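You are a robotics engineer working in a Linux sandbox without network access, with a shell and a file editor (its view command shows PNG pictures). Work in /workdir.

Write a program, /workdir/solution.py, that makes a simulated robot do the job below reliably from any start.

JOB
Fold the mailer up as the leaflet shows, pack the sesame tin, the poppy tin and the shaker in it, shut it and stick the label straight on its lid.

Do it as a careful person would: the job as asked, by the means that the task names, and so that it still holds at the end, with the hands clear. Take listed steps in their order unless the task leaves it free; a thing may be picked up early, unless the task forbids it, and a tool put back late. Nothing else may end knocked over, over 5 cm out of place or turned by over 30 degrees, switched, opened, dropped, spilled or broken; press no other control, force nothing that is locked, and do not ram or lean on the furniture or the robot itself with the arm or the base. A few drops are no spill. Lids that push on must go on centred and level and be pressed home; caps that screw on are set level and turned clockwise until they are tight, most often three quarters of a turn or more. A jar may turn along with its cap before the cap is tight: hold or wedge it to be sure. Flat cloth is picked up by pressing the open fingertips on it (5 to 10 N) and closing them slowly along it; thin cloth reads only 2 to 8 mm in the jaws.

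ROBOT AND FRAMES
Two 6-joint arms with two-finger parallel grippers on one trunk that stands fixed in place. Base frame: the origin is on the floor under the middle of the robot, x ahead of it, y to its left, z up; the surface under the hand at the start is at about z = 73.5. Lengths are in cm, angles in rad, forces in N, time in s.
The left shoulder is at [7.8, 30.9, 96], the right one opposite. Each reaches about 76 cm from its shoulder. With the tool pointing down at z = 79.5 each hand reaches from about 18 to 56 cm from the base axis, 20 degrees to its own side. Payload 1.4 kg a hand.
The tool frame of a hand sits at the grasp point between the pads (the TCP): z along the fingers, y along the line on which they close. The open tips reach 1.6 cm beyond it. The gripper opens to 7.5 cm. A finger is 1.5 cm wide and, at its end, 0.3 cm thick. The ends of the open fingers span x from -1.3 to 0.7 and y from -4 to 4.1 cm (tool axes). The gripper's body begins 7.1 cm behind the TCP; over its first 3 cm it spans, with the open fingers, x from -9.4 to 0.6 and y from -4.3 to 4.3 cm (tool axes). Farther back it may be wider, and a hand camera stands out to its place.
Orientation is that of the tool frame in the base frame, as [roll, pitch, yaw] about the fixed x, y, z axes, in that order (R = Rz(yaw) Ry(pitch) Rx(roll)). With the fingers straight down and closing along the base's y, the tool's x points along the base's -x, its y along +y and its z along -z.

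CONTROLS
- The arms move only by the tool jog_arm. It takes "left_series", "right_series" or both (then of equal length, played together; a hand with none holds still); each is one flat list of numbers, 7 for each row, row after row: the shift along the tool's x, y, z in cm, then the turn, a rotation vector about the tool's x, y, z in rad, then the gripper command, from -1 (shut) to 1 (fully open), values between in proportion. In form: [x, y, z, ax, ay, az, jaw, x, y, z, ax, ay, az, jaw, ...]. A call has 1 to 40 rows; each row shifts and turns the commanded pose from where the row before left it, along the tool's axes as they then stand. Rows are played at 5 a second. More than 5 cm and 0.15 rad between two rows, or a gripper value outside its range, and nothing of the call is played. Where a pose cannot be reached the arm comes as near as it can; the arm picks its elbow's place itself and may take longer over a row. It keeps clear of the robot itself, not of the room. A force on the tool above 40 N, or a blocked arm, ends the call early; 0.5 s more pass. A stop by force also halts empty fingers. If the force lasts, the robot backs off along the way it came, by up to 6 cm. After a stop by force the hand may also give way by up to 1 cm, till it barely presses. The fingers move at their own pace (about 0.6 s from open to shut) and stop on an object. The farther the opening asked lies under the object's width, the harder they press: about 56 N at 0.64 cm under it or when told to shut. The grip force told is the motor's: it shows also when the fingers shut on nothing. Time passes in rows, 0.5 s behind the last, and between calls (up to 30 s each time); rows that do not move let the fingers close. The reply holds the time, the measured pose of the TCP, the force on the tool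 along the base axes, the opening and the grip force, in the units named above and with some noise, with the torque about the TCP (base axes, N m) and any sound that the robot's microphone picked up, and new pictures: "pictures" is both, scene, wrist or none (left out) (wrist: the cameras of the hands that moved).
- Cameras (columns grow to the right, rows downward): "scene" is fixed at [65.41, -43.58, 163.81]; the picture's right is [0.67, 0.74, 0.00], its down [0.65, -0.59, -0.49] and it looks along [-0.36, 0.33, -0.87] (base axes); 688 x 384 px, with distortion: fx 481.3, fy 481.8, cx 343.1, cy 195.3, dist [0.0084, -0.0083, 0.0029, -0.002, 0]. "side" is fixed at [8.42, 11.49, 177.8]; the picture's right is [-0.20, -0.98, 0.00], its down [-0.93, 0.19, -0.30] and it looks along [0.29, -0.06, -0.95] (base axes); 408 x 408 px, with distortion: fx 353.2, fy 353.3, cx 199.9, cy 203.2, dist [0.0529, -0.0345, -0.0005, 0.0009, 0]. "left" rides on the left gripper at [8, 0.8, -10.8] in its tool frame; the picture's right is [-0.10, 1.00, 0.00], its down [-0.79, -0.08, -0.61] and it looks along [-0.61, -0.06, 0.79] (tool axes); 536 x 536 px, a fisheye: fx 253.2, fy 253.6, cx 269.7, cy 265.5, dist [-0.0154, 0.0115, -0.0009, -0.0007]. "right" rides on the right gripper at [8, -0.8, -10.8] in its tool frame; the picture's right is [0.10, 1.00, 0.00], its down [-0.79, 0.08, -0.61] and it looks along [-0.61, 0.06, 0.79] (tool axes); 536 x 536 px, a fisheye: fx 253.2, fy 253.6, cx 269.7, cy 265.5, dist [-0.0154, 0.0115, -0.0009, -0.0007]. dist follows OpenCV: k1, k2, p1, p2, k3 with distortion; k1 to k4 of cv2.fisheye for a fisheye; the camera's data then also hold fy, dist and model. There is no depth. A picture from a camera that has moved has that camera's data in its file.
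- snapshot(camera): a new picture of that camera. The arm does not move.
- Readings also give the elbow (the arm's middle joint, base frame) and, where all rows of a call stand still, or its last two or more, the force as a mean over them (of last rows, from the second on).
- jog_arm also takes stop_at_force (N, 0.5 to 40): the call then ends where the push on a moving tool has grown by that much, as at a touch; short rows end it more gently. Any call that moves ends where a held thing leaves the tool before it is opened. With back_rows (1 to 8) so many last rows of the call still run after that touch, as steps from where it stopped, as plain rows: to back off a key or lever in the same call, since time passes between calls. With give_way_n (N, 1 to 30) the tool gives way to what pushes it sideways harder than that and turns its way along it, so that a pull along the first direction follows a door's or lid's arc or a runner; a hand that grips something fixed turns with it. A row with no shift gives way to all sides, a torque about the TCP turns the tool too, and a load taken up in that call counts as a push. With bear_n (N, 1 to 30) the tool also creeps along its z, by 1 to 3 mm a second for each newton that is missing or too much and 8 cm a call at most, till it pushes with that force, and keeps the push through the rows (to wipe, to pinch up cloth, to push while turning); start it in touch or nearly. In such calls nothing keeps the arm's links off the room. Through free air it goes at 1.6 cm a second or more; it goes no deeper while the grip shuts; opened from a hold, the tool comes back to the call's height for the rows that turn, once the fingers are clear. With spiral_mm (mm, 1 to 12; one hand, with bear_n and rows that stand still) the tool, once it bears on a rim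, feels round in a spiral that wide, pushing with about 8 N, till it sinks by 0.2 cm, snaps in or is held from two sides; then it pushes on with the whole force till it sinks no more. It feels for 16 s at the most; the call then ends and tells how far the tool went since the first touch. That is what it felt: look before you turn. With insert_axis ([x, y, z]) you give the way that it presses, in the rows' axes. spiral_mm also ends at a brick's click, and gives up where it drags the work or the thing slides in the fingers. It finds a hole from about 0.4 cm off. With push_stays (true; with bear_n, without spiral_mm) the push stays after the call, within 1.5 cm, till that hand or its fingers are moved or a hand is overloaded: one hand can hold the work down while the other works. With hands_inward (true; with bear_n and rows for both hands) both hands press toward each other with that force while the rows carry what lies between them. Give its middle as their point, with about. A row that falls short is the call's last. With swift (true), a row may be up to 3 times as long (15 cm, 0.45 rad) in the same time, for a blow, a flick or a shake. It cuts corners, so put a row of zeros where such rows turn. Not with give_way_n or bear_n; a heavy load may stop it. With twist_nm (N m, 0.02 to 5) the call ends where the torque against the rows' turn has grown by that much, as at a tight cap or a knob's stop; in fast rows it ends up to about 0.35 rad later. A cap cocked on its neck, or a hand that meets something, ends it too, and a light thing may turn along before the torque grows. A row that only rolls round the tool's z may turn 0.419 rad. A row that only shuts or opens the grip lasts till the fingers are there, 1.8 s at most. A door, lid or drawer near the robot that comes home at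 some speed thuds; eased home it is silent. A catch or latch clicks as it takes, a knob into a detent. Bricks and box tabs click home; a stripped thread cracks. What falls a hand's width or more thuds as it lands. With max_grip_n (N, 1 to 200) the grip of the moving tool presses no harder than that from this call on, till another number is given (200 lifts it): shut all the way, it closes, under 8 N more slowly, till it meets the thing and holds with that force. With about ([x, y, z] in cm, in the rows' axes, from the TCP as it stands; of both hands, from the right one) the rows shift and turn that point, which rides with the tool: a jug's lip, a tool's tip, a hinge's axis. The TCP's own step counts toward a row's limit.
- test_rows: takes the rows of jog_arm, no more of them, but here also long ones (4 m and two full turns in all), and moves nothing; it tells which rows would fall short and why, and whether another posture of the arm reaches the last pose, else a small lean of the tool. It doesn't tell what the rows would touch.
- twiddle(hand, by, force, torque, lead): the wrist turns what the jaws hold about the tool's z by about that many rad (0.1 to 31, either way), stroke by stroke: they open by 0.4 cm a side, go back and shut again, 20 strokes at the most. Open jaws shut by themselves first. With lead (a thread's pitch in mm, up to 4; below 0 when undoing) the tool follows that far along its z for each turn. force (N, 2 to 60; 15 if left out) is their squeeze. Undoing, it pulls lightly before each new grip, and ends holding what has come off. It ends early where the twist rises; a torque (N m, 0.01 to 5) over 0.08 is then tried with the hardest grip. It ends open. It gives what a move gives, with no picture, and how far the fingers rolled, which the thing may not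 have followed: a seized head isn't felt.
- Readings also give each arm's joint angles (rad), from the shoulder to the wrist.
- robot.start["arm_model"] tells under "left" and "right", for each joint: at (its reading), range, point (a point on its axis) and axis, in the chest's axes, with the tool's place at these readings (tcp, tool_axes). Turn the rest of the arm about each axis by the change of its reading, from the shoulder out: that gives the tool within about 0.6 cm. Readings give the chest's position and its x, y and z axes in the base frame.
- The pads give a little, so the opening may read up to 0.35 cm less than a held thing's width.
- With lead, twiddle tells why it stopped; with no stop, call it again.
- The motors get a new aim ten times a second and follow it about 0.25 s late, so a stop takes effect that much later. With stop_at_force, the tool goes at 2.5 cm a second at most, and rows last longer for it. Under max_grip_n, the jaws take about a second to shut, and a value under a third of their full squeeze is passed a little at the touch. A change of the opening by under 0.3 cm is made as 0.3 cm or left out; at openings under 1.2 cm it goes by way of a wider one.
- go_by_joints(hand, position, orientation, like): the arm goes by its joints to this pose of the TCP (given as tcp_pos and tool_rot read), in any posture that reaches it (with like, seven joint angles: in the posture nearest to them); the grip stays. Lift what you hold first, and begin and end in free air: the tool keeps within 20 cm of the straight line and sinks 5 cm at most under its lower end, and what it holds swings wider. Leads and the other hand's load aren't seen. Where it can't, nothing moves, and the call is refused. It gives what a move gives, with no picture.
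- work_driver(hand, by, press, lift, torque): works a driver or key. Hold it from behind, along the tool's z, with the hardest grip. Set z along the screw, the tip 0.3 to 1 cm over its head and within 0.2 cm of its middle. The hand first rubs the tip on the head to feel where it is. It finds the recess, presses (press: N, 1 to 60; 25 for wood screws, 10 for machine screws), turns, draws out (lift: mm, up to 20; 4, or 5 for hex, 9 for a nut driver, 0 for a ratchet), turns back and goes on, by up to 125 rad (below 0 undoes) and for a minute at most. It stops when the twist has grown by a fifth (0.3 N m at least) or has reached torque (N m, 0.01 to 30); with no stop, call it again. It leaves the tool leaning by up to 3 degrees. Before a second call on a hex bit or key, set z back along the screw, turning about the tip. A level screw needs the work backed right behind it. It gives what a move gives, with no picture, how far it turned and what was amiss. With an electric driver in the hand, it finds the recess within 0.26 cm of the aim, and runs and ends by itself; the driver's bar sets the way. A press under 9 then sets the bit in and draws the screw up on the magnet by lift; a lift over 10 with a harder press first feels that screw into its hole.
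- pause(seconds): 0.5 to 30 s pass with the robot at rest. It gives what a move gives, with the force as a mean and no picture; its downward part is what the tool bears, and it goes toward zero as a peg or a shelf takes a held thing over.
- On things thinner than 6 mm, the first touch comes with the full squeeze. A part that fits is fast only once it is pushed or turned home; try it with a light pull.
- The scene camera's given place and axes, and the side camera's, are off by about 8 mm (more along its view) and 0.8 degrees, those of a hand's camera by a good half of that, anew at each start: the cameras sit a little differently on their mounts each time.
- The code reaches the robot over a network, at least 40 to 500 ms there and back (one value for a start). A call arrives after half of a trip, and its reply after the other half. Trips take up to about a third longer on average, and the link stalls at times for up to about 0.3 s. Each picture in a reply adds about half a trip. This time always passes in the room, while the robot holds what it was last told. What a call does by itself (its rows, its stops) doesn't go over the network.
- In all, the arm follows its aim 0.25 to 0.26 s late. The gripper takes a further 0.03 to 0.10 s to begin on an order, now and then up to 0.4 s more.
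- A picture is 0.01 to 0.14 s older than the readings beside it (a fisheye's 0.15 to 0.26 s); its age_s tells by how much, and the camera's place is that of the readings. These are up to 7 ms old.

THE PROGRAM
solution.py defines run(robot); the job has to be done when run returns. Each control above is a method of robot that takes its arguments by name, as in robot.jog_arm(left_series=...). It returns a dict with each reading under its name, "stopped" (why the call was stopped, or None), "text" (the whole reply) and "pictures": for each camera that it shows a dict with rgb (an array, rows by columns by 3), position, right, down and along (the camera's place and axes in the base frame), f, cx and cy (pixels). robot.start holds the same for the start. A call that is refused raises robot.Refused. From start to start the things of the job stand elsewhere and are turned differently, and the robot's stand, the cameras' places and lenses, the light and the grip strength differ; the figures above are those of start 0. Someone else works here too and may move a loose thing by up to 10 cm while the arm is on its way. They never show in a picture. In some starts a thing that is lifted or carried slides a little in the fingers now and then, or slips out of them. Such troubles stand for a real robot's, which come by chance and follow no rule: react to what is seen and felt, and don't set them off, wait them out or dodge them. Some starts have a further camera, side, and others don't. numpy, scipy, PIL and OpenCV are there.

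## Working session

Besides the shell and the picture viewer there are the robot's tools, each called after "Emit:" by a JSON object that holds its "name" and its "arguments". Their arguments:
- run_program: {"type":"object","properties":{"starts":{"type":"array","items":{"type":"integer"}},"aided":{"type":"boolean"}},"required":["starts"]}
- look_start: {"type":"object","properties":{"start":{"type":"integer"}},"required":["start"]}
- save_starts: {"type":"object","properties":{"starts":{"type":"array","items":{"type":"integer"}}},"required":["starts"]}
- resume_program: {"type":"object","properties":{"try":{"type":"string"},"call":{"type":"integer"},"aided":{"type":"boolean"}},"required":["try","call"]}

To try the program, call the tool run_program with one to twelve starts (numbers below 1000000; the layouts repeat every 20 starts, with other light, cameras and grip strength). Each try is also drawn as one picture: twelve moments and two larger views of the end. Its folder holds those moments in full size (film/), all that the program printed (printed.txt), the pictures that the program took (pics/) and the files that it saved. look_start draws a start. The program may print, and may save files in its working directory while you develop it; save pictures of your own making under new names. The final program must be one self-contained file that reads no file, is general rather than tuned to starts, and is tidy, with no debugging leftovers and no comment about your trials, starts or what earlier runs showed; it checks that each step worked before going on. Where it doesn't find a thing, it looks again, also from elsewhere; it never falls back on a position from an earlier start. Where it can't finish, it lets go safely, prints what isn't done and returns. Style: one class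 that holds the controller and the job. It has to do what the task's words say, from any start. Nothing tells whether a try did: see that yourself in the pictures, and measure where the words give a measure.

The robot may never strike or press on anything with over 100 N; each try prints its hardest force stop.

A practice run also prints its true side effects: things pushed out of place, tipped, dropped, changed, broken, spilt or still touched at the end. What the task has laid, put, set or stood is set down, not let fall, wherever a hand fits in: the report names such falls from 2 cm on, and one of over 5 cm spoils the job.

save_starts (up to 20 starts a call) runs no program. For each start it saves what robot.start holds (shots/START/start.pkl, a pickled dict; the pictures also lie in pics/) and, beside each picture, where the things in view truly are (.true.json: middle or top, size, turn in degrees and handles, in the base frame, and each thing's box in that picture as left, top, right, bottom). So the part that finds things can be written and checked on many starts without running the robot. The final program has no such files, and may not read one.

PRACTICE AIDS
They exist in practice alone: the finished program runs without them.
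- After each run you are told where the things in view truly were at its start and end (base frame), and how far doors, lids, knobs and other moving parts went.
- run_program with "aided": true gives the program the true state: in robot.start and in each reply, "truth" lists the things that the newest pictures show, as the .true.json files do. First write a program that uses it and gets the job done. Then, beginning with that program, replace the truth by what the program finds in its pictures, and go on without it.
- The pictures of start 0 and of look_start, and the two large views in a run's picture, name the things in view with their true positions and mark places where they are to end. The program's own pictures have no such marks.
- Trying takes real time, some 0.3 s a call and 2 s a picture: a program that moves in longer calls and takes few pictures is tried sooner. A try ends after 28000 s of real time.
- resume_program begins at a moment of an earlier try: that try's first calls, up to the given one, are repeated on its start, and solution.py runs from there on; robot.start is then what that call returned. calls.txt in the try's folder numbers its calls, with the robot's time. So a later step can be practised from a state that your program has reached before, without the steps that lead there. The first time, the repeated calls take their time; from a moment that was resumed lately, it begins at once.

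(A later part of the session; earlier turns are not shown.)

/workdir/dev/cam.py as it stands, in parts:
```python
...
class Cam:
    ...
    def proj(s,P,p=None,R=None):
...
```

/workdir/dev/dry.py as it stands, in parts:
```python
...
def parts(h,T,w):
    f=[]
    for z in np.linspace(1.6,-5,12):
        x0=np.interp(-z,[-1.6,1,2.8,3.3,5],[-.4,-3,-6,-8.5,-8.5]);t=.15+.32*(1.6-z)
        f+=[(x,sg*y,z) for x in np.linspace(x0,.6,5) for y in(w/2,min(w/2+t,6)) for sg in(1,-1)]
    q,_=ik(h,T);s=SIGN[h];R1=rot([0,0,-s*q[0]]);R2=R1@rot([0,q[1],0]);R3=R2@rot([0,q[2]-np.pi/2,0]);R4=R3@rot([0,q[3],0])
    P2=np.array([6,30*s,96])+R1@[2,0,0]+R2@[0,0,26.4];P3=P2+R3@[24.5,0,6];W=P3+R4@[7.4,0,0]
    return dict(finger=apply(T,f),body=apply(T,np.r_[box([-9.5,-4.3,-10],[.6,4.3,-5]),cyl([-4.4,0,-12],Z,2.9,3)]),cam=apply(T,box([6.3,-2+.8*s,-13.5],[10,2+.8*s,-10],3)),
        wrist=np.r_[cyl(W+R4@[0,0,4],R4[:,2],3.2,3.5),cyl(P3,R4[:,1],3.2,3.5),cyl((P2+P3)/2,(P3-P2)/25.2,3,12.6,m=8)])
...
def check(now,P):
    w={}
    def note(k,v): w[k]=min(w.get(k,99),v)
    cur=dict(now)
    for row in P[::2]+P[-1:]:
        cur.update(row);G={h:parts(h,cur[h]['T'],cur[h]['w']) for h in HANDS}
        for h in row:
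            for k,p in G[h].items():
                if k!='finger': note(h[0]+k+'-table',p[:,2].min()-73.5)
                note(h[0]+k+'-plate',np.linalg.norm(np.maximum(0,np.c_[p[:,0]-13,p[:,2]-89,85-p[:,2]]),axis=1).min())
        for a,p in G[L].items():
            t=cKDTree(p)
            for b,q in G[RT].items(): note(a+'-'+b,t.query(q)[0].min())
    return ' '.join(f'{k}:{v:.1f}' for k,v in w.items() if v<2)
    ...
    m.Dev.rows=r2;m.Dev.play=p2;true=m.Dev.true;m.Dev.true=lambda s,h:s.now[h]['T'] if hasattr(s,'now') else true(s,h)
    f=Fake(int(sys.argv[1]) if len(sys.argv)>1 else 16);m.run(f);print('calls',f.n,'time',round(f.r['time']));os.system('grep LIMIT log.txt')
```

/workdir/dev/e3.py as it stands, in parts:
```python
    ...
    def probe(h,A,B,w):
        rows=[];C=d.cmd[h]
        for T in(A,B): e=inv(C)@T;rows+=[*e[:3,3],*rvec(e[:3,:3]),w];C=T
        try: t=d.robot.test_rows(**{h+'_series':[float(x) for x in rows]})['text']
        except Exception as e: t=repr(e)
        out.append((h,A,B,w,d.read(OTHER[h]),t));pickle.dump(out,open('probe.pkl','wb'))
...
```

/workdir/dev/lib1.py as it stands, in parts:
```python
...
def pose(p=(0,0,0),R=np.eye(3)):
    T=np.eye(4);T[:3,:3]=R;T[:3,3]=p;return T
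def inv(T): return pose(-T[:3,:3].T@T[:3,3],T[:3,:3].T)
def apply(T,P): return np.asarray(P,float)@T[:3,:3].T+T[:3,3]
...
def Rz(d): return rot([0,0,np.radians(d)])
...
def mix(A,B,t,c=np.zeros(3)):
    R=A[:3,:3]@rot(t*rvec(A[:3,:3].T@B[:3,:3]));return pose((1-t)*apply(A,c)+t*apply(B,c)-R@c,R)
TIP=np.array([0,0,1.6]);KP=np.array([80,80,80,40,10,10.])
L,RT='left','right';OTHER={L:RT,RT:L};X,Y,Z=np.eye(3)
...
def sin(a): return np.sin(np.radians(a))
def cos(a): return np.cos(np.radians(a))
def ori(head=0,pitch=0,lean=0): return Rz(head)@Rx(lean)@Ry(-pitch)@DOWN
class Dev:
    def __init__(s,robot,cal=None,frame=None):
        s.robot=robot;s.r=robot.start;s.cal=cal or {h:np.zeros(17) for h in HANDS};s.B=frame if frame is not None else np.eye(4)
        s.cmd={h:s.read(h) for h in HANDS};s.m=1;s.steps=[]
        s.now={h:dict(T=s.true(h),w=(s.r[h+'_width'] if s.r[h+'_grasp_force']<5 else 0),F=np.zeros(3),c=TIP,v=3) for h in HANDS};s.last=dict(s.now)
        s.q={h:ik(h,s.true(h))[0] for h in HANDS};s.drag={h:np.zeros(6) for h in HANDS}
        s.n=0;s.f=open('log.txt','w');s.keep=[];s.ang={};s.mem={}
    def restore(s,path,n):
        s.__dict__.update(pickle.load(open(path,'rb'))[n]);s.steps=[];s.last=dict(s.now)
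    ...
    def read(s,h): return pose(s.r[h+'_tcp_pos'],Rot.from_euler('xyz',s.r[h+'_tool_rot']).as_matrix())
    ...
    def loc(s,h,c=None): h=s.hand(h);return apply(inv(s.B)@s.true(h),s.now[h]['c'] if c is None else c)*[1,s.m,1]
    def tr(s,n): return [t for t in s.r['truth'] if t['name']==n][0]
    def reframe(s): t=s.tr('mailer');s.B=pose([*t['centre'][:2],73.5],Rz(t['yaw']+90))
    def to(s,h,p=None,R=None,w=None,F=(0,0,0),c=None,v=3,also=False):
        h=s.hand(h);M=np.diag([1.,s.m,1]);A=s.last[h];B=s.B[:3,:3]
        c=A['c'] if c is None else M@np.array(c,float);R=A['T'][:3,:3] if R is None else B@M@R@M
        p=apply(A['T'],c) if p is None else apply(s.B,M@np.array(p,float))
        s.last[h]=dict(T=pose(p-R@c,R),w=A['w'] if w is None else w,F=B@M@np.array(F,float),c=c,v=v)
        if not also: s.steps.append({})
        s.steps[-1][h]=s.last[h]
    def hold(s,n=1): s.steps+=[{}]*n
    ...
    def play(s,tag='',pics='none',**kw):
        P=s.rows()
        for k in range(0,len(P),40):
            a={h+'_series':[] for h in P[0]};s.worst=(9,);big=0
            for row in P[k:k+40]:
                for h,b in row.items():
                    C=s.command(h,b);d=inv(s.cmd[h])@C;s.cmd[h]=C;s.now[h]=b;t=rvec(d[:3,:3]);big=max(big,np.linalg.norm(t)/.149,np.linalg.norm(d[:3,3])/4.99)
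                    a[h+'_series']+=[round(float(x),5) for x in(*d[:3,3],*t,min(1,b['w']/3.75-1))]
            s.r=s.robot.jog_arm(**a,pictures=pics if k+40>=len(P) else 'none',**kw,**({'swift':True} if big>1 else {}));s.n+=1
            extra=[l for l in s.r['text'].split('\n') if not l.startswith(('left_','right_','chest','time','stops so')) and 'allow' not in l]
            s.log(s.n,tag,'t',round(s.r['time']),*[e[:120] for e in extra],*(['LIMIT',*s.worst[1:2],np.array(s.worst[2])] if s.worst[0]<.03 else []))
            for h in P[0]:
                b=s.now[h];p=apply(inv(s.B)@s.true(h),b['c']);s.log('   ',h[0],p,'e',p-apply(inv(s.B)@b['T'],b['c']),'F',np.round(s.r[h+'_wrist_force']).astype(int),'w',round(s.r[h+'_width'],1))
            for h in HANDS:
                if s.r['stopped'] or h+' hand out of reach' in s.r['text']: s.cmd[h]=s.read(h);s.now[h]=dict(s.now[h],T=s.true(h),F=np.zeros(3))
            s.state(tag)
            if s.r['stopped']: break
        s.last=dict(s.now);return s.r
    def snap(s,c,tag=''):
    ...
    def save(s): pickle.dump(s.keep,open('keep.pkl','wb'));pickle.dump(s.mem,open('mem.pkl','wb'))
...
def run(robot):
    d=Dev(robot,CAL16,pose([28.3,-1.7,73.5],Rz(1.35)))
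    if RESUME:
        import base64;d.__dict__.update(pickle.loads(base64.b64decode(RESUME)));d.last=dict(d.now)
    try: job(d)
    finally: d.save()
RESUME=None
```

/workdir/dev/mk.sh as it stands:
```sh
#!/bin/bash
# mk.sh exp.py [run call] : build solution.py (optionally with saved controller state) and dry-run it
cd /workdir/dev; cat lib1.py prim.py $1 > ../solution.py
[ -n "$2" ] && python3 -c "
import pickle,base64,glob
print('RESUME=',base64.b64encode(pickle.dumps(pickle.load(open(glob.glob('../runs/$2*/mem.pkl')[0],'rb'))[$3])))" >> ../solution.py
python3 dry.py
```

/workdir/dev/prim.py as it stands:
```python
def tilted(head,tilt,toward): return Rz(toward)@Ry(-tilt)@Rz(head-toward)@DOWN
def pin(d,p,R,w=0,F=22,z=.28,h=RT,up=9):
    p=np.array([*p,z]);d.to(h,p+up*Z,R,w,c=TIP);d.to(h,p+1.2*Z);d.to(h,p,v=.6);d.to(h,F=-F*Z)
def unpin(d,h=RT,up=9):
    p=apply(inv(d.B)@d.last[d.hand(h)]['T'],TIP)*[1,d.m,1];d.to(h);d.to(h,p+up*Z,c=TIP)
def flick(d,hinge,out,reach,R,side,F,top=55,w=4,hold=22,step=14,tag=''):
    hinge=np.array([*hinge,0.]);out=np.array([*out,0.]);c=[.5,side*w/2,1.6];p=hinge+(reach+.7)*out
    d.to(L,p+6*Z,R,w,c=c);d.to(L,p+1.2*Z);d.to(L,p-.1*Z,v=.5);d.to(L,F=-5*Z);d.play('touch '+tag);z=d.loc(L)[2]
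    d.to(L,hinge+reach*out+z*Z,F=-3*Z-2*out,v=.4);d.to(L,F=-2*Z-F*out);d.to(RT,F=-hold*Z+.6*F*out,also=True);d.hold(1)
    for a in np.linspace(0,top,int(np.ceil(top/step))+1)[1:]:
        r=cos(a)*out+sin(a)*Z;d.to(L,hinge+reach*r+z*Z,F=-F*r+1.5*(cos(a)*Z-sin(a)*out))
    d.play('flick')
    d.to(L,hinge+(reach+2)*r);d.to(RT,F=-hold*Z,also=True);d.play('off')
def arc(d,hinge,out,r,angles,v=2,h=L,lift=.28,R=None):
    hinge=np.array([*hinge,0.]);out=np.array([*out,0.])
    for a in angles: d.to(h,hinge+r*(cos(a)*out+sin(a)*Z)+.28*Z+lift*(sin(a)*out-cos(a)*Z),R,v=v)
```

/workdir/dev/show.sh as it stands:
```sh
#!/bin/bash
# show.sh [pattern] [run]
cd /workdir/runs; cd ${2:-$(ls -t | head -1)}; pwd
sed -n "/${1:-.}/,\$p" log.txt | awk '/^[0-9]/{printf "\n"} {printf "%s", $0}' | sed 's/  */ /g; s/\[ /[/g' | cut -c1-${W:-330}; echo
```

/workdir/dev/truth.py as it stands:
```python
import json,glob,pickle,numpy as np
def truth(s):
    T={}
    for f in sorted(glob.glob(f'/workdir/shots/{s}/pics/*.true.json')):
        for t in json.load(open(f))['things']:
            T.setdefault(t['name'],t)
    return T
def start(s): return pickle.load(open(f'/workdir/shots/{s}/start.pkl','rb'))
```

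```bash
cd /workdir/dev; cat > pf.py <<'E'
from dry import *
import re,glob
from scipy.optimize import least_squares
P=pickle.load(open(glob.glob('../runs/011*/probe.pkl')[0],'rb'))
Bd=[];Ot=[];Fr=[]
for i,(h,A,B,w,O,t) in enumerate(P):
    m=re.search(r'short by ([\d.]+)',t)
    if not m: Fr.append((i,B,O));continue
    T=mix(B,A,float(m[1])/30)
    if 'body' in t: Bd.append(T)
    elif 'other' in t: Ot.append((T,O))
print(sorted(float(re.search(r'short by ([\d.]+)',p[-1])[1]) for p in P if 'body' in p[-1])[:30])
def dist(p,b): return np.linalg.norm(np.maximum(0,np.c_[p[:,0]-b[0],p[:,2]-b[2],b[1]-p[:,2]]),axis=1).min()
G=[parts(L,T,0) for T in Bd]
for x0 in([12,85,89,2,2,2],[12,80,92,2,2,2],[10,84,90,5,5,5]):
    f=lambda b:[min(dist(g['cam'],b)-b[3],dist(g['body'],b)-b[4],dist(g['finger'],b)-b[4],dist(g['wrist'],b)-b[5]) for g in G]
    r=least_squares(f,x0,loss='soft_l1',f_scale=.3);print(r.x,np.std(r.fun))
b=r.x
for k in('cam','body','finger','wrist'):
    print(k,np.sort([dist(g[k],b) for g in G if k==min(g,key=lambda k:dist(g[k],b))]))
D={}
for T,O in Ot:
    a=parts(L,T,0);o=parts(RT,O,0);v=min((cKDTree(a[i]).query(o[j])[0].min(),i,j) for i in a for j in o);D.setdefault(tuple(sorted(v[1:])),[]).append(v[0])
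for k in D: print(k,np.sort(D[k]))
print('free',np.sort([min(cKDTree(np.vstack(list(parts(L,T,0).values()))).query(np.vstack(list(parts(RT,O,0).values())))[0]) for i,T,O in Fr if i>=90])[:8])
E
python3 pf.py
```

```text
[0.5, 0.8, 1.4, 3.9, 4.9, 5.1, 5.4, 5.5, 5.6, 5.6, 5.8, 5.9, 5.9, 5.9, 5.9, 6.0, 6.1, 6.3, 6.3, 6.3, 6.7, 6.7, 6.8, 6.9, 6.9, 7.0, 7.0, 7.2, 7.2, 7.2]
[22.3 81.9 93.1 -0.  -0.  -0.2] 1.906516009329651e-08
[ 29.3  80.  105.5 -13.9 -14.8  -0. ] 0.0
[22.7 80.1 98.9  0.  -0.  -1.5] 1.1146482431311795e-08
cam [0. 0. 0. 0. 0. 0. 0. 0.]
body [0. 0. 0. 0. 0. 0.]
finger [0. 0. 0. 0. 0. 0. 0. 0. 0. 0. 0. 0. 0. 0. 0. 0. 0. 0. 0. 0. 0. 0. 0. 0. 0. 0. 0. 0. 0. 0. 0. 0. 0. 0. 0. 0. 0. 0. 0. 0. 0. 0. 0. 0. 0. 0. 0. 0. 0. 0. 0. 0. 0. 0. 0. 0. 0. 0. 0. 0. 0. 0. 0.]
wrist []
('finger', 'finger') [0.1 0.1 0.3 0.3 0.3 0.3 0.4 0.4]
('body', 'wrist') [0.2 0.2 0.6 1.3]
('wrist', 'wrist') [1.5 1.7 1.9 2.  2. ]
('body', 'finger') [0.2 0.2 0.4 0.5 0.5 0.5 0.5 0.5 0.5 0.5 0.5 0.6 0.6 0.7 0.7 0.7 0.8 0.9]
('body', 'body') [0.1 0.2 0.2 0.4 0.5 0.6 0.6 0.6 0.6 0.8 0.8 1.  1.1 1.2 1.4 1.5 1.9 2.4]
('body', 'cam') [0.7]
free [0.1 0.1 0.1 0.1 0.2 0.2 0.2 0.2]
```

```bash
cd /workdir/dev; sed -i '/^print(sorted/,$d' pf.py; cat >> pf.py <<'E'
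def sd(p,b):
    q=np.c_[p[:,0]-b[0],np.maximum(p[:,2]-b[2],b[1]-p[:,2])];return (np.linalg.norm(np.maximum(q,0),axis=1)+np.minimum(q.max(1),0)).min()
def mod(T,b):
    g=parts(L,T,0)
    return dict(cam=sd(apply(T,[[b[3],b[4],b[5]]]),b)-b[6],body=sd(apply(T,box([-4.4-b[7],-b[8],-10.1],[-4.4+b[7],b[8],-7.1],5)),b)-.5,finger=sd(g['finger'],b)-.5,wrist=sd(g['wrist'],b)-.5)
for z in([85,89],[80,90],[70,90],[75,86]):
    x0=np.array([14,*z,8,.8,-11.5,2.5,5,4.3])
    r=least_squares(lambda b:np.r_[[min(mod(T,b).values()) for T in Bd],(b-x0)*.05],x0,loss='soft_l1',f_scale=.3);print(r.x,np.std(r.fun),r.cost)
b=r.x
for T in sorted(Bd,key=lambda T:T[2,3])[::3]:
    m=mod(T,b);k=min(m,key=m.get);print(apply(T,TIP),apply(T,[8,.8,-11]),k,round(m[k],1))
E
python3 pf.py
```

```text
[ 15.7  81.3  86.3   8.3   0.8 -12.4   2.4   4.9   3.9] 1.2103625551801023 9.435925106487135
[ 24.3  86.3  85.5   4.3   3.6 -15.2   1.6   6.9  -3.5] 0.8827046291068279 4.513403306263112
[ 16.6  70.   84.1   7.    0.3 -16.6   0.8  13.6   1. ] 1.535611590078058 15.944808762402262
[ 15.7  75.   86.3   8.3   0.8 -12.4   2.4   4.8   3.9] 1.205485183554398 9.41497553262197
[22.5 21.3 73.4] [24.6 31.  84.6] body 0.5
[23.7  3.9 73.8] [18.2 12.  85.2] cam -0.0
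[23.7 14.4 74.3] [23.  22.6 86.8] body 0.2
[24.6 18.5 75. ] [18.4 29.4 83.3] cam -0.1
[20.1  3.5 75.3] [14.6 10.4 87.3] cam -0.1
[26.8 19.6 76. ] [18.9 30.7 82. ] cam 0.4
[19.  17.3 76. ] [10.5 16.8 88.2] body -0.1
[20.8 17.6 76.2] [18.9 28.8 85.8] body -0.2
[19.6  3.1 76.4] [19.5 14.5 86. ] body -0.0
[21.1 -0.7 76.5] [14.7 -3.3 89.8] body 0.4
[20.8  0.8 76.9] [12.3  0.3 89.2] body -0.4
[18.  20.8 77.2] [10.4 20.9 90.1] body -0.0
[19.7  0.1 77.5] [10.  -0.4 88.9] body -0.0
[22.6 -1.6 77.9] [11.7 -2.8 88. ] body -0.8
[20.3 20.4 78. ] [10.9 23.7 89.2] cam 1.8
[19.4  0.5 78.4] [12.6 -4.4 90.9] body -0.2
[17.6  9.7 79.1] [ 9.7 15.5 90.3] finger 0.3
[19.9 12.  79.4] [11.2 14.9 91.1] body 0.0
[19.4  1.  79.7] [16.1  8.6 92.1] finger 0.1
[19.2 17.  80.2] [14.3 25.3 91.6] finger -0.2
[18.2  3.6 80.8] [17.7 17.8 85.3] cam -0.4
[20.6 11.8 82.3] [15.7 22.2 91.8] finger -0.3
[17.5 16.7 82.9] [ 9.9 21.4 94.9] finger 0.0
[17.1  6.6 84.5] [10.2  4.3 97.6] finger 0.0
[21.9 20.4 86.4] [14.4 27.4 97.2] finger 5.0
[13.4  3.7 89.7] [-0.2  3.4 96.1] finger 2.6
```

```bash
cd /workdir/dev; sed -i 's/np.c_\[p\[:,0\]-13,p\[:,2\]-89,85-p\[:,2\]\]/np.c_[p[:,0]-16.2,p[:,2]-86.5,79-p[:,2]]/; s/box(\[6.3,-2+.8\*s,-13.5\],\[10,2+.8\*s,-10\],3)/box([6.5,-1.8+.8*s,-14.2],[10.1,1.8+.8*s,-10.6],3)/; s/\[.6,4.3,-5\]/[.6,4.3,-6.8]/; s/if v<2)/if v<1.3)/' dry.py; cat cam.py; cat > top.py <<'E'
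from truth import *
from cam import *
import cv2
ims=[]
for s in range(20):
    p=start(s)['pictures']['side'];c=Cam(p);k=3
    yy,xx=np.meshgrid(np.arange(55,-55,-1/k),np.arange(80,8,-1/k))
    uv=c.proj(np.c_[xx.ravel(),yy.ravel(),np.full(xx.size,73.5)]).reshape(*xx.shape,2).astype(np.float32)
    im=cv2.remap(np.asarray(p['rgb'])[...,::-1].copy(),uv,None,cv2.INTER_LINEAR)
    P=lambda x,y:(int((55-y)*k),int((80-x)*k))
    cv2.drawMarker(im,P(38,0),(0,255,0),0,9);l=truth(s)['label'];a=np.radians(l['yaw']);f=np.array([-np.sin(a),np.cos(a)]);n=np.array([f[1],-f[0]])
    cv2.polylines(im,[np.array([P(*(np.array(l['centre'][:2])+f*(3.8+5.9*i)+n*6*j)) for i,j in((1,1),(1,-1),(-1,-1),(-1,1))])],True,(0,255,255))
    cv2.putText(im,str(s),(3,15),0,.5,(0,255,255),2);ims.append(im)
cv2.imwrite('v.png',np.vstack([np.hstack(ims[i:i+5]) for i in range(0,20,5)]))
E
python3 top.py
```

```text
import numpy as np, json, cv2
from PIL import Image
from scipy.spatial.transform import Rotation as Rot
def loadpic(f):
    d=json.load(open(f.replace('.png','.json')))
    d={k:(np.array(v) if isinstance(v,list) else v) for k,v in d.items()}
    d['rgb']=np.array(Image.open(f).convert('RGB')); return d
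class Cam:
    def __init__(s,d):
        s.d=d; s.p=np.array(d['position'],float); s.R=Rot.from_matrix(np.c_[d['right'],d['down'],d['along']]).as_matrix(); s.rgb=d['rgb']
        s.f=np.array([d['f'],d.get('fy',d['f'])]); s.c=np.array([d['cx'],d['cy']]); s.k=np.array(d['dist']); s.fish=d['model']=='fisheye'
    def proj(s,P,p=None,R=None):
        q=(np.asarray(P,float)-(s.p if p is None else p))@(s.R if R is None else R)
        k=s.k
        if s.fish:
            r=np.hypot(q[...,0],q[...,1])+1e-12; t=np.arctan2(r,q[...,2]); t2=t*t
            g=t*(1+t2*(k[0]+t2*(k[1]+t2*(k[2]+t2*k[3]))))/r
            return q[...,:2]*g[...,None]*s.f+s.c
        x=q[...,0]/q[...,2];y=q[...,1]/q[...,2];r2=x*x+y*y;g=1+r2*(k[0]+r2*(k[1]+r2*k[4]))
        return np.stack([x*g+2*k[2]*x*y+k[3]*(r2+2*x*x),y*g+k[2]*(r2+2*y*y)+2*k[3]*x*y],-1)*s.f+s.c
    def ray(s,px):
        m=(np.asarray(px,float)-s.c)/s.f;k=s.k
        if s.fish:
            r=np.hypot(m[...,0],m[...,1])+1e-12;t=r.copy()
            for _ in range(8):
                t2=t*t;t=r/(1+t2*(k[0]+t2*(k[1]+t2*(k[2]+t2*k[3]))))
            q=np.concatenate([m*(np.sin(t)/r)[...,None],np.cos(t)[...,None]],-1)
        else:
            u=cv2.undistortPoints(m.reshape(-1,1,2),np.eye(3),k).reshape(m.shape);q=np.concatenate([u,np.ones(u.shape[:-1]+(1,))],-1)
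        return q@s.R.T
    def hit(s,px,z):
        d=s.ray(px); return s.p+d*((z-s.p[2])/d[...,2])[...,None]
```

View /workdir/dev/v.png

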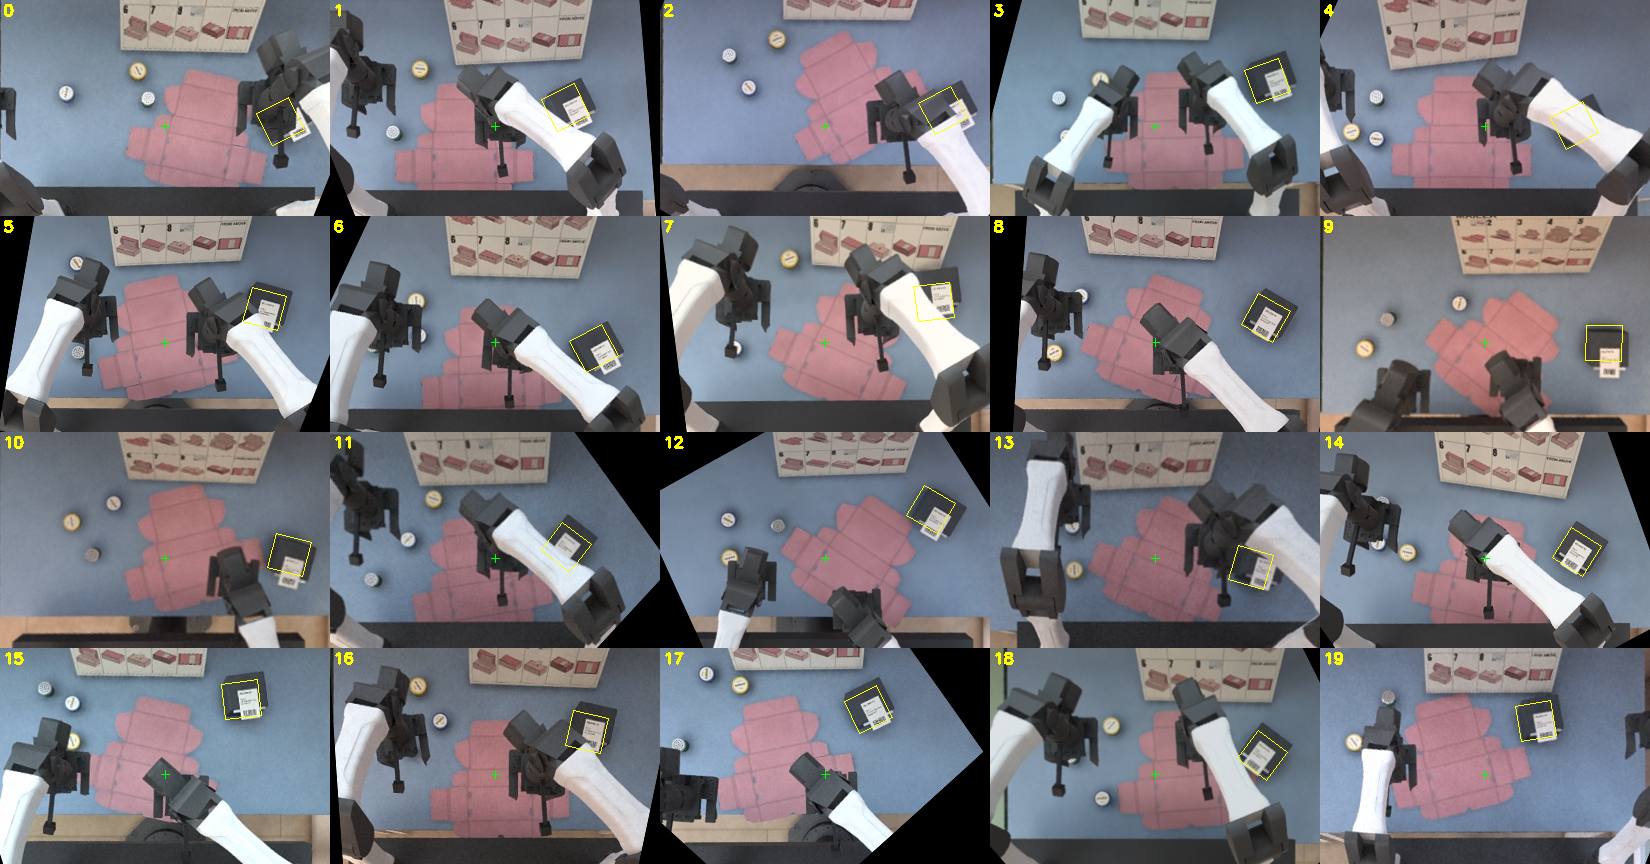

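```bash
cd /workdir/dev; python3 - <<'E'
s=open('lib1.py').read()
s=s.replace("            if s.r['stopped']: break\n","            if s.r['stopped'] or 'out of reach' in s.r['text']:\n                s.bad=getattr(s,'bad',0)+1\n                if s.bad>2: raise Stop\n                break\n")
s=s.replace("class Dev:","class Stop(Exception): pass\nclass Dev:").replace("    finally: d.save()","    except Stop: pass\n    finally: d.save()")
s=s.replace("*[e[:120] for e in extra]","*[e.replace('out of reach, approached as far as the arm can','SHORT')[:90] for e in extra]")
open('lib1.py','w').write(s)
E
cat >> prim.py <<'E'
def W(d,p): return apply(inv(d.B),p)
def WR(d,R): return d.B[:3,:3].T@R
def stage(d,name,q,tilt=30):
    t=d.tr(name);p=np.array(t['centre']);p[2]=73.5+2.0;q=np.array([*q,p[2]]);az=lambda p:np.degrees(np.arctan2(p[1]-30,p[0]-6))
    c=[-.6,0,0];p[2]+=.1;q[2]+=.1
    d.to(L,W(d,p+9*Z),WR(d,ori(az(p),tilt)),7.5,c=c,v=4);d.to(L,W(d,p),v=2);d.hold();d.to(L,w=3);d.hold(2);d.to(L,W(d,p+7*Z));d.to(L,W(d,q+7*Z),WR(d,ori(az(q),tilt)));d.to(L,W(d,q),v=1.5);d.hold();d.to(L,w=7.5);d.hold();d.to(L,W(d,q+9*Z));d.play('stage')
def slide(d,to,u=2,v=9,F=12,R=None):
    R=tilted(-70,15,-55) if R is None else R
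    def both(p,**k): d.to(L,p,R,0,c=TIP,**k);d.m=-1;d.to(L,p,R,0,c=TIP,also=True,**k);d.m=1
    both([u,v,9]);both([u,v,1.2]);both([u,v,.28],v=.6);both([u,v,.28],F=-F*Z);d.play('press')
    d.B=pose([to[0],to[1],73.5],Rz(to[2]));both([u,v,.28],F=-F*Z,v=1);d.hold();d.play('drag');both([u,v,.28]);both([u,v,9]);d.play('up');d.reframe()
E
cat > e2.py <<'E'
def job(d):
    stage(d,'shaker',(47,42));d.r['truth']+=d.robot.start['truth'];stage(d,'poppy tin',(54,38))
    slide(d,(35,0,0))
    d.to(L,[15,22,14],ori(0,20));pin(d,(13,-4),tilted(0,25,33));d.play('pin')
    flick(d,(18.5,9.73),(0,1),4.97,ori(0,20,-6),1,11,tag='wing')
    unpin(d);pin(d,(0,-7),tilted(70,22,55));d.play('pin');d.reframe()
    flick(d,(0,17),(0,1),6,ori(0,10,-6),1,14,top=70,tag='side')
    d.to(L,[0,24,9]);d.to(L,[-10,9,7],ori(-90,25,6));d.play('over');d.reframe()
    flick(d,(-5.65,8),(-1,0),5.75,ori(-90,25,6),-1,18,hold=25,tag='front')
    d.to(L,[-5,16,10]);R=ori(0,15,-48);d.to(L,[18,17,8],R,0,c=TIP);d.to(L,[18,16,.5]);d.to(L,[18,12,.5],v=1);d.play('under wing')
    d.to(L,[17.5,8,2],v=1);d.play('under lid','both')
    arc(d,(5.65,8),(1,0),8,[25]);arc(d,(5.65,8),(1,0),7,[40,55,70]);d.play('fold')
    arc(d,(5.65,8),(1,0),7,[85]);d.play('fold','scene')
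    arc(d,(5.65,8),(1,0),7,[60,40,25]);d.play('free')
    unpin(d);pin(d,(0,-19),tilted(0,25,30),F=25);d.play('pin')
    arc(d,(5.65,8),(1,0),7,[40,55,70,85]);d.play('fold')
    for r,a in((6.3,100),(5.5,115),(4.8,130)): arc(d,(5.65,8),(1,0),r,[a])
    d.play('fold','scene')
    arc(d,(5.65,8),(1,0),4.6,[145,160]);d.play('fold')
    arc(d,(5.65,8),(1,0),4.6,[178]);d.to(L,F=-6*Z);d.play('press','scene')
    arc(d,(5.65,8),(1,0),4.6,[160,140,120]);arc(d,(5.65,8),(1,0),7,[100,80,60]);d.to(L,[10,20,9]);d.play('free','scene')
E
sed -i "s/    f=Fake(int/    m.Dev.reframe=lambda s:None\n    f=Fake(int/" dry.py; ./mk.sh e2.py
```

```text
3 press body-body:1.2
4 drag body-body:1.2
5 up body-body:1.2
calls 28 time 89
```

```bash
cd /workdir/dev; sed -i 's/def slide(d,to,u=2,v=9/def slide(d,to,u=2,v=12.5/' prim.py; ./mk.sh e2.py
```

```text
calls 28 time 89
```

Emit:
{"name": "run_program", "arguments": {"starts": [16], "aided": true}}

```text
start 16: the program ran to its end; ended at 59 s after 16 calls; force stops 0; side effects: gift box is still touched; picture: runs/012_start16/film.png
truly, at the start (base frame, cm): mailer middle [28.3, -1.7, 73.6], turned -89.0 degrees; sesame tin middle [66.3, 25.2, 74.7], turned -146.0 degrees; mailer inside top [28.7, -1.7, 73.8], turned -89.0 degrees; poppy tin middle [54.9, 18.0, 74.7], turned -46.0 degrees; shaker middle [45.6, 27.9, 75.2], turned 151.0 degrees; label middle [48.3, -29.9, 81.0], turned -102.0 degrees; mailer left inner wall middle [27.8, 18.5, 73.6], turned to 0.0 degrees (shut 90.0, open 0.0); mailer left wall top middle [27.9, 15.3, 73.6], turned to 0.0 degrees (shut 90.0, open 0.0); mailer left back ear middle [36.4, 11.5, 73.6], turned to 0.0 degrees (shut 90.0, open 0.0); mailer left outer wall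 middle [28.0, 12.1, 73.6], turned to 0.0 degrees (shut 90.0, open 0.0); mailer left lid wing middle [45.0, 10.5, 73.6], turned to 0.0 degrees (shut 90.0, open 0.0); mailer right outer wall middle [28.6, -15.4, 73.6], turned to 0.0 degrees (shut 90.0, open 0.0); mailer right front ear middle [20.2, -14.9, 73.6], turned to -0.0 degrees (shut 90.0, open 0.0); mailer front wall middle [19.8, -1.9, 73.6], turned to -0.0 degrees (shut 90.0, open 0.0); mailer right wall top middle [28.7, -18.7, 73.6], turned to 0.0 degrees (shut 90.0, open 0.0); mailer left front ear middle [19.6, 11.1, 73.6], turned to -0.0 degrees (shut 90.0, open 0.0)
truly, at the end (base frame, cm): mailer middle [30.1, -1.1, 73.6], turned -90.0 degrees; sesame tin middle [66.3, 25.2, 74.7], turned -146.0 degrees; mailer inside top [30.5, -1.1, 73.8], turned -90.0 degrees; poppy tin middle [54.1, 37.3, 74.7], turned -22.0 degrees; shaker middle [47.3, 41.2, 75.2], turned 170.0 degrees; label middle [48.3, -29.9, 81.0], turned -102.0 degrees; mailer right outer wall middle [30.1, -14.9, 73.7], turned to 0.1 degrees (shut 90.0, open 0.0); mailer left front ear middle [21.7, 11.9, 73.7], turned to 0.0 degrees (shut 90.0, open 0.0); mailer right front ear middle [21.7, -14.1, 73.7], turned to 0.0 degrees (shut 90.0, open 0.0); mailer right wall top middle [30.1, -18.1, 73.7], turned to 0.5 degrees (shut 90.0, open 0.0); mailer right back ear middle [38.5, -14.1, 73.7], turned to 0.3 degrees (shut 90.0, open 0.0); mailer front wall middle [21.6, -1.1, 73.7], turned to 0.0 degrees (shut 90.0, open 0.0); mailer right inner wall middle [30.1, -21.3, 73.7], turned to -0.0 degrees (shut 90.0, open 0.0); mailer back wall middle [38.7, -1.1, 73.7], turned to 0.0 degrees (shut 90.0, open 0.0); mailer left outer wall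 middle [30.1, 12.6, 73.7], turned to 0.4 degrees (shut 90.0, open 0.0); mailer left wall top middle [30.1, 15.9, 73.7], turned to 4.0 degrees (shut 90.0, open 0.0)
truly, parts that move: mailer left inner wall turns from 90 (shut) to 0 (open) degrees: 0 at the start, 0 to 53.8 on the way, 23.9 at the end; mailer left wall top turns from 90 (shut) to 0 (open) degrees: 0 at the start, 0 to 16.4 on the way, 4 at the end; mailer left back ear turns from 90 (shut) to 0 (open) degrees: 0 at the start, 0 to 0.1 on the way, 0.1 at the end; mailer left outer wall turns from 90 (shut) to 0 (open) degrees: 0 at the start, 0 to 4.3 on the way, 0.4 at the end; mailer left lid wing turns from 90 (shut) to 0 (open) degrees: 0 at the start, 0 to 0.8 on the way, 0.8 at the end; mailer right outer wall turns from 90 (shut) to 0 (open) degrees: 0 at the start, -0.1 to 0.1 on the way, 0.1 at the end; mailer right front ear turns from 90 (shut) to 0 (open) degrees: -0 at the start, -0 to -0 on the way, 0 at the end; mailer front wall turns from 90 (shut) to 0 (open) degrees: -0 at the start, -0 to -0 on the way, 0 at the end
```

```bash
cd /workdir/dev; ./show.sh
```

```text
/workdir/runs/012_start16

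1 stage t 9 l [19.7 43.1 11.1] e [0. -0.2 0. ] F [3 2 -5] w 7.5 M=[28.3,-1.7,73.6]1/0
2 stage t 18 l [26.6 38.9 11.1] e [0. -0.2 0. ] F [-1 0 -2] w 7.5 
3 press t 23 l [1.5 12.5 0.4] e [-0.5 0. 0.1] F [0 -1 18] w 0.0 r [1.7 -12.6 0.4] e [-0.3 -0.1 0.1] F [0 0 19] w 0.0 
4 drag t 26 l [-5.1 11.3 0.2] e [-7.1 -1.2 -0.1] F [-9 -4 19] w 0.0 r [-4.3 -14.3 0.3] e [-6.3 -1.8 -0. ] F [-8 -2 23] w 0.0 
5 up t 27 l [1.8 12.4 9. ] e [-0.2 -0.1 -0. ] F [0 0 -2] w 0.0 r [1.7 -12.1 8.9] e [-0.3 0.4 -0.1] F [0 1 -3] w 0.0 LWT=1 M=[30.1,-1.1,73.7]0/0
6 pin t 34 l [15. 22. 13.9] e [-0. -0. -0.1] F [-2 0 -1] w 0.0 r [12.2 -4.3 -0.2] e [-0.8 -0.3 -0.5] F [-8 -4 29] w 0.0 RLW=1
7 touch wing t 37 l [18.1 15.3 -0.2] e [-0.4 -0.1 -0.1] F [3 -1 9] w 4.0 
8 flick t 39 l [15.8 8.8 2.4] e [-2.7 -3.7 -1.5] F [-2 0 0] w 4.0 r [12.2 -3.8 0.3] e [-0.8 0.2 0. ] F [-4 -8 28] w 0.0 LLW=1
9 off t 40 l [18.2 13.7 5.5] e [-0.3 -0.1 -0.2] F [-2 0 -1] w 4.0 r [12.3 -4.4 -0.2] e [-0.7 -0.4 -0.4] F [-7 -3 29] w 0.0 
10 pin t 46 r [-0.8 -7.4 0.1] e [-0.8 -0.4 -0.1] F [-5 -2 34] w 0.0 M=[30.1,-1.1,73.6]0/0
11 touch side t 50 l [-0.4 23.9 -0.1] e [-0.4 0.2 0. ] F [-1 1 12] w 4.0 
12 flick t 52 l [-1. 18.5 5.1] e [-1. -0.6 -0.5] F [1 2 2] w 4.0 r [-0.8 -7. 0.4] e [-0.8 0. 0.1] F [-4 -8 30] w 0.0 LIW=54 LOW=4 LWT=16
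13 off t 54 l [-0.2 19.7 7.5] e [-0.2 -0. 0. ] F [-2 1 -4] w 4.0 r [-0.8 -7.5 0.1] e [-0.8 -0.5 -0.2] F [-2 -1 31] w 0.0 LIW=24 LOW=0 LWT=4
14 over t 57 left hand SHORT: row 13 (row 13: the arm would meet the robot's body; short by 0.8 cm and l [-7.6 13.2 7.4] e [2.4 4.2 0.4] F [-3 2 -1] w 4.0 
15 touch front t 58 left hand SHORT: row 1 (row 1: the arm would meet the robot's body; short by 1.2 cm and 0. l [-11.3 11.6 7.3] e [0.8 3.6 7.4] F [2 0 -1] w 4.0 
16 flick t 59 left hand SHORT: row 3 (row 3: the arm would meet the robot's body; short by 0.3 cm and 0. l [-11.4 11.3 7.3] e [-2.4 3.3 -4.7] F [0 1 1] w 4.0 r [-0.8 -7.4 0.1] e [-0.8 -0.4 -0.2] F [-3 -3 31] w 0.0 
```

```bash
cd /workdir/dev; cat > e3.py <<'E'
def job(d):
    out=Y
    def test(u,pitch,lean,F,D,lift,w=4,edge=14.7):
        c=[.5,w/2,1.6];p=np.array([u,edge,0])
        d.to(L,p+1.5*Y+1*Z);d.to(L,p+.7*Y+1.0*Z,ori(0,pitch,lean),w,c=c);d.to(L,p+.7*Y,v=.5);d.to(L,F=-4*Z)
        d.to(L,p,F=-D*Z-2*out,v=.4);d.to(L,F=-D*Z-F*out);d.play(f'push u{u} p{pitch} l{lean} F{F} D{D}')
        for z in lift: d.to(L,p+z*Z,F=-F*out+Z)
        d.play('lift')
    d.to(RT,F=-16*Z+3*Y)
    for a in((18.5,20,-6,11,2),(18.5,20,-6,11,6),(18.5,20,-6,6,4),(18.5,20,-6,16,6),(18.5,20,0,9,4),(18.5,20,-15,9,4),(18.5,8,-6,9,4),(18.5,8,0,6,4),(18.5,8,-12,12,4),(18.5,30,-6,9,4),(18.5,20,6,9,4)):
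        test(*a,[1.1])
E
./mk.sh e3.py 012 7
```

```text
calls 22 time 40
```

Emit:
{"name": "resume_program", "arguments": {"try": "012_start16", "call": 7, "aided": true}}

```text
start 16: the program ran to its end; ended at 75 s after 22 calls; force stops 0; side effects: gift box lid is still touched; picture: runs/013_start16/film.png
truly, at the start (base frame, cm): mailer middle [28.3, -1.7, 73.6], turned -89.0 degrees; sesame tin middle [66.3, 25.2, 74.7], turned -146.0 degrees; mailer inside top [28.7, -1.7, 73.8], turned -89.0 degrees; poppy tin middle [54.9, 18.0, 74.7], turned -46.0 degrees; shaker middle [45.6, 27.9, 75.2], turned 151.0 degrees; label middle [48.3, -29.9, 81.0], turned -102.0 degrees; mailer left inner wall middle [27.8, 18.5, 73.6], turned to 0.0 degrees (shut 90.0, open 0.0); mailer left wall top middle [27.9, 15.3, 73.6], turned to 0.0 degrees (shut 90.0, open 0.0); mailer left back ear middle [36.4, 11.5, 73.6], turned to 0.0 degrees (shut 90.0, open 0.0); mailer left outer wall middle [28.0, 12.1, 73.6], turned to 0.0 degrees (shut 90.0, open 0.0); mailer left lid wing middle [45.0, 10.5, 73.6], turned to 0.0 degrees (shut 90.0, open 0.0); mailer right outer wall middle [28.6, -15.4, 73.6], turned to 0.0 degrees (shut 90.0, open 0.0); mailer right front ear middle [20.2, -14.9, 73.6], turned to -0.0 degrees (shut 90.0, open 0.0); mailer front wall middle [19.8, -1.9, 73.6], turned to -0.0 degrees (shut 90.0, open 0.0); mailer right wall top middle [28.7, -18.7, 73.6], turned to 0.0 degrees (shut 90.0, open 0.0); mailer left front ear middle [19.6, 11.1, 73.6], turned to -0.0 degrees (shut 90.0, open 0.0)
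truly, at the end (base frame, cm): mailer middle [30.1, -1.1, 73.7], turned -90.0 degrees; sesame tin middle [66.3, 25.2, 74.7], turned -146.0 degrees; mailer inside top [30.5, -1.1, 73.8], turned -90.0 degrees; poppy tin middle [54.1, 37.3, 74.7], turned -22.0 degrees; shaker middle [47.3, 41.2, 75.2], turned 170.0 degrees; label middle [48.3, -29.9, 81.0], turned -102.0 degrees; mailer left lid wing middle [47.2, 10.5, 74.4], turned to 19.5 degrees (shut 90.0, open 0.0); mailer back wall middle [38.7, -1.1, 73.6], turned to -0.1 degrees (shut 90.0, open 0.0); mailer lid middle [47.1, -1.2, 73.6], turned to 0.1 degrees (shut 90.0, open 0.0); mailer right lid wing middle [47.1, -13.0, 73.7], turned to 0.6 degrees (shut 90.0, open 0.0); mailer right back ear middle [38.5, -14.1, 73.7], turned to 0.6 degrees (shut 90.0, open 0.0); mailer left back ear middle [38.6, 11.9, 73.7], turned to 0.2 degrees (shut 90.0, open 0.0); mailer tuck flap middle [55.1, -1.2, 73.7], turned to 0.0 degrees (shut 90.0, open 0.0); mailer right outer wall middle [30.1, -14.8, 73.7], turned to 0.0 degrees (shut 90.0, open 0.0); mailer right wall top middle [30.0, -18.1, 73.7], turned to 0.4 degrees (shut 90.0, open 0.0); mailer left outer wall middle [30.2, 12.7, 73.7], turned to 0.0 degrees (shut 90.0, open 0.0)
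truly, parts that move: mailer left inner wall turns from 90 (shut) to 0 (open) degrees: 0 at the start, 0 to 0 on the way, 0 at the end; mailer left wall top turns from 90 (shut) to 0 (open) degrees: 0 at the start, 0 to 0.7 on the way, 0.7 at the end; mailer left back ear turns from 90 (shut) to 0 (open) degrees: 0 at the start, 0 to 0.2 on the way, 0.2 at the end; mailer left outer wall turns from 90 (shut) to 0 (open) degrees: 0 at the start, 0 to 0.1 on the way, 0 at the end; mailer left lid wing turns from 90 (shut) to 0 (open) degrees: 0 at the start, 0 to 74 on the way, 19.5 at the end; mailer right outer wall turns from 90 (shut) to 0 (open) degrees: 0 at the start, -0.1 to 0 on the way, 0 at the end; mailer right front ear turns from 90 (shut) to 0 (open) degrees: -0 at the start, -0 to -0 on the way, 0 at the end; mailer front wall turns from 90 (shut) to 0 (open) degrees: -0 at the start, -0 to -0 on the way, -0 at the end
```

```bash
cd /workdir/dev; ./show.sh
```

```text
/workdir/runs/013_start16

8 push u18.5 p20 l-6 F11 D2 t 40 l [18.1 14. 0. ] e [-0.4 -0.7 0. ] F [8 8 1] w 4.0 r [12.4 -4. 0.4] e [-0.6 0. 0.1] F [-3 -4 21] w 0.0 
9 lift t 40 l [18.1 13.9 1.7] e [-0.4 -0.8 0.6] F [-4 11 -2] w 4.0 LLW=19
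10 push u18.5 p20 l-6 F11 D6 t 43 l [18.1 14. -0.1] e [-0.4 -0.7 -0.1] F [-2 12 4] w 4.0 LLW=4
11 lift t 44 l [18.2 13.7 1.7] e [-0.3 -1. 0.6] F [7 6 -3] w 4.0 LLW=24
12 push u18.5 p20 l-6 F6 D4 t 46 l [18. 14.3 -0.1] e [-0.5 -0.4 -0.1] F [-2 7 5] w 4.0 LLW=5
13 lift t 47 l [18.1 14. 1.6] e [-0.4 -0.7 0.5] F [9 0 -5] w 4.0 LLW=23
14 push u18.5 p20 l-6 F16 D6 t 50 l [17.9 13.8 0. ] e [-0.6 -0.9 0. ] F [2 14 4] w 4.1 LLW=5
15 lift t 50 l [18. 12.6 2.8] e [-0.5 -2.1 1.7] F [0 13 2] w 4.0 LLW=46
16 push u18.5 p20 l0 F9 D4 t 53 l [18.4 14.1 0.2] e [-0.1 -0.6 0.2] F [-1 11 3] w 4.0 LLW=2
17 lift t 54 l [18.4 13.8 2. ] e [-0.1 -0.9 0.9] F [-1 8 0] w 4.0 LLW=22
18 push u18.5 p20 l-15 F9 D4 t 56 l [17.6 13.1 0.1] e [-0.9 -1.6 0.1] F [-9 10 6] w 4.0 LLW=28
19 lift t 57 l [17.7 11. 2.5] e [-0.8 -3.7 1.4] F [-2 2 -3] w 4.0 LLW=66
20 push u18.5 p8 l-6 F9 D4 t 60 l [18.2 13.9 -0.1] e [-0.3 -0.8 -0.1] F [11 3 0] w 4.0 LLW=15
21 lift t 61 l [18.2 11.3 2.7] e [-0.3 -3.4 1.6] F [11 -2 1] w 4.0 LLW=68
22 push u18.5 p8 l0 F6 D4 t 63 l [18.2 14.3 0.1] e [-0.3 -0.4 0.1] F [0 8 3] w 4.0 LLW=2
23 lift t 64 l [18.3 13.9 2. ] e [-0.2 -0.8 0.9] F [8 2 -2] w 4.0 LLW=24
24 push u18.5 p8 l-12 F12 D4 t 67 l [16.9 10. 0.8] e [-1.6 -4.7 0.8] F [0 4 4] w 4.0 LLW=74
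25 lift t 68 l [17. 10. 1.4] e [-1.5 -4.7 0.3] F [7 0 -7] w 4.0 L=4 LLW=72
26 push u18.5 p30 l-6 F9 D4 t 71 l [17.9 13.8 0.2] e [-0.6 -0.9 0.2] F [-3 10 2] w 4.0 L=0 LLW=17 RBE=1
27 lift t 71 l [18. 12.3 2.1] e [-0.5 -2.4 1. ] F [-1 4 0] w 4.0 LLW=53
28 push u18.5 p20 l6 F9 D4 t 74 l [17.6 10.7 0.2] e [-0.9 -4. 0.2] F [-9 8 5] w 4.0 LLW=0
29 lift t 75 l [17.8 9.8 1.6] e [-0.7 -4.9 0.5] F [3 -1 -3] w 4.0 LLW=20
```

```bash
cd /workdir/dev; python3 - <<'E'
s=open('prim.py').read()
a=s.index('def flick');b=s.index('def arc')
s=s[:a]+'''def flick(d,hinge,out,reach,R,side,F,top=50,w=4,hold=16,tag=''):
    hinge=np.array([*hinge,0.]);out=np.array([*out,0.]);c=[.5,side*w/2,1.6];p=hinge+reach*out
    d.to(L,p+.7*out+5*Z,R,w,c=c);d.to(L,p+.7*out+Z);d.to(L,p+.7*out,v=.5);d.to(L,F=-4*Z)
    d.to(L,p,F=-4*Z-2*out,v=.4);d.to(L,F=-4*Z-F*out);d.to(RT,F=-hold*Z+.3*F*out,also=True);d.play('push '+tag)
    for a in np.linspace(0,top,5)[1:]:
        r=cos(a)*out+sin(a)*Z;d.to(L,hinge+reach*r,F=-F*r+(cos(a)*Z-sin(a)*out))
    d.play('flick')
    d.to(L,hinge+(reach+2)*r);d.to(RT,F=-hold*Z,also=True);d.play('off')
'''+s[b:]
s=s.replace('w=0,F=22','w=0,F=16')
s=s[:s.index('def slide')]+'''def slide(d,to,u=2,v=12.5,F=4,mu=.8):
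    R=tilted(-60,12,-55)
    def both(p,**k): d.to(L,p,R,0,c=TIP,**k);d.m=-1;d.to(L,p,R,0,c=TIP,also=True,**k);d.m=1
    p=np.array([u,v,.28]);both(p+9*Z);both(p+Z);both(p,v=.6);both(p,F=-F*Z);d.play('press')
    d.B=pose([to[0],to[1],73.5],Rz(to[2]))
    for k in range(3):
        for d.m in(1,-1):
            e=(p-d.loc(L))*[1,1,0];n=np.linalg.norm(e);d.to(L,F=-F*Z+mu*F*e/max(n,.5),also=d.m<0)
        for d.m in(1,-1):
            e=(p-d.loc(L))*[1,1,0];n=np.linalg.norm(e);d.to(L,p,R,F=-F*Z+mu*F*e/max(n,.5),v=1,also=d.m<0)
        d.m=1;d.play('drag')
    both(p);both(p+9*Z);d.play('up');d.reframe()
'''
open('prim.py','w').write(s)
s=open('e2.py').read()
s=s.replace("    stage(d,'shaker'","    #stage(d,'shaker'").replace("1,11,tag","1,9,tag").replace("1,14,top=70","1,11,top=60").replace("-1,18,hold=25","-1,14,hold=18").replace(",F=25)",",F=18)")
open('e2.py','w').write(s)
E
./mk.sh e2.py 012 2
```

```text
calls 28 time 70
```

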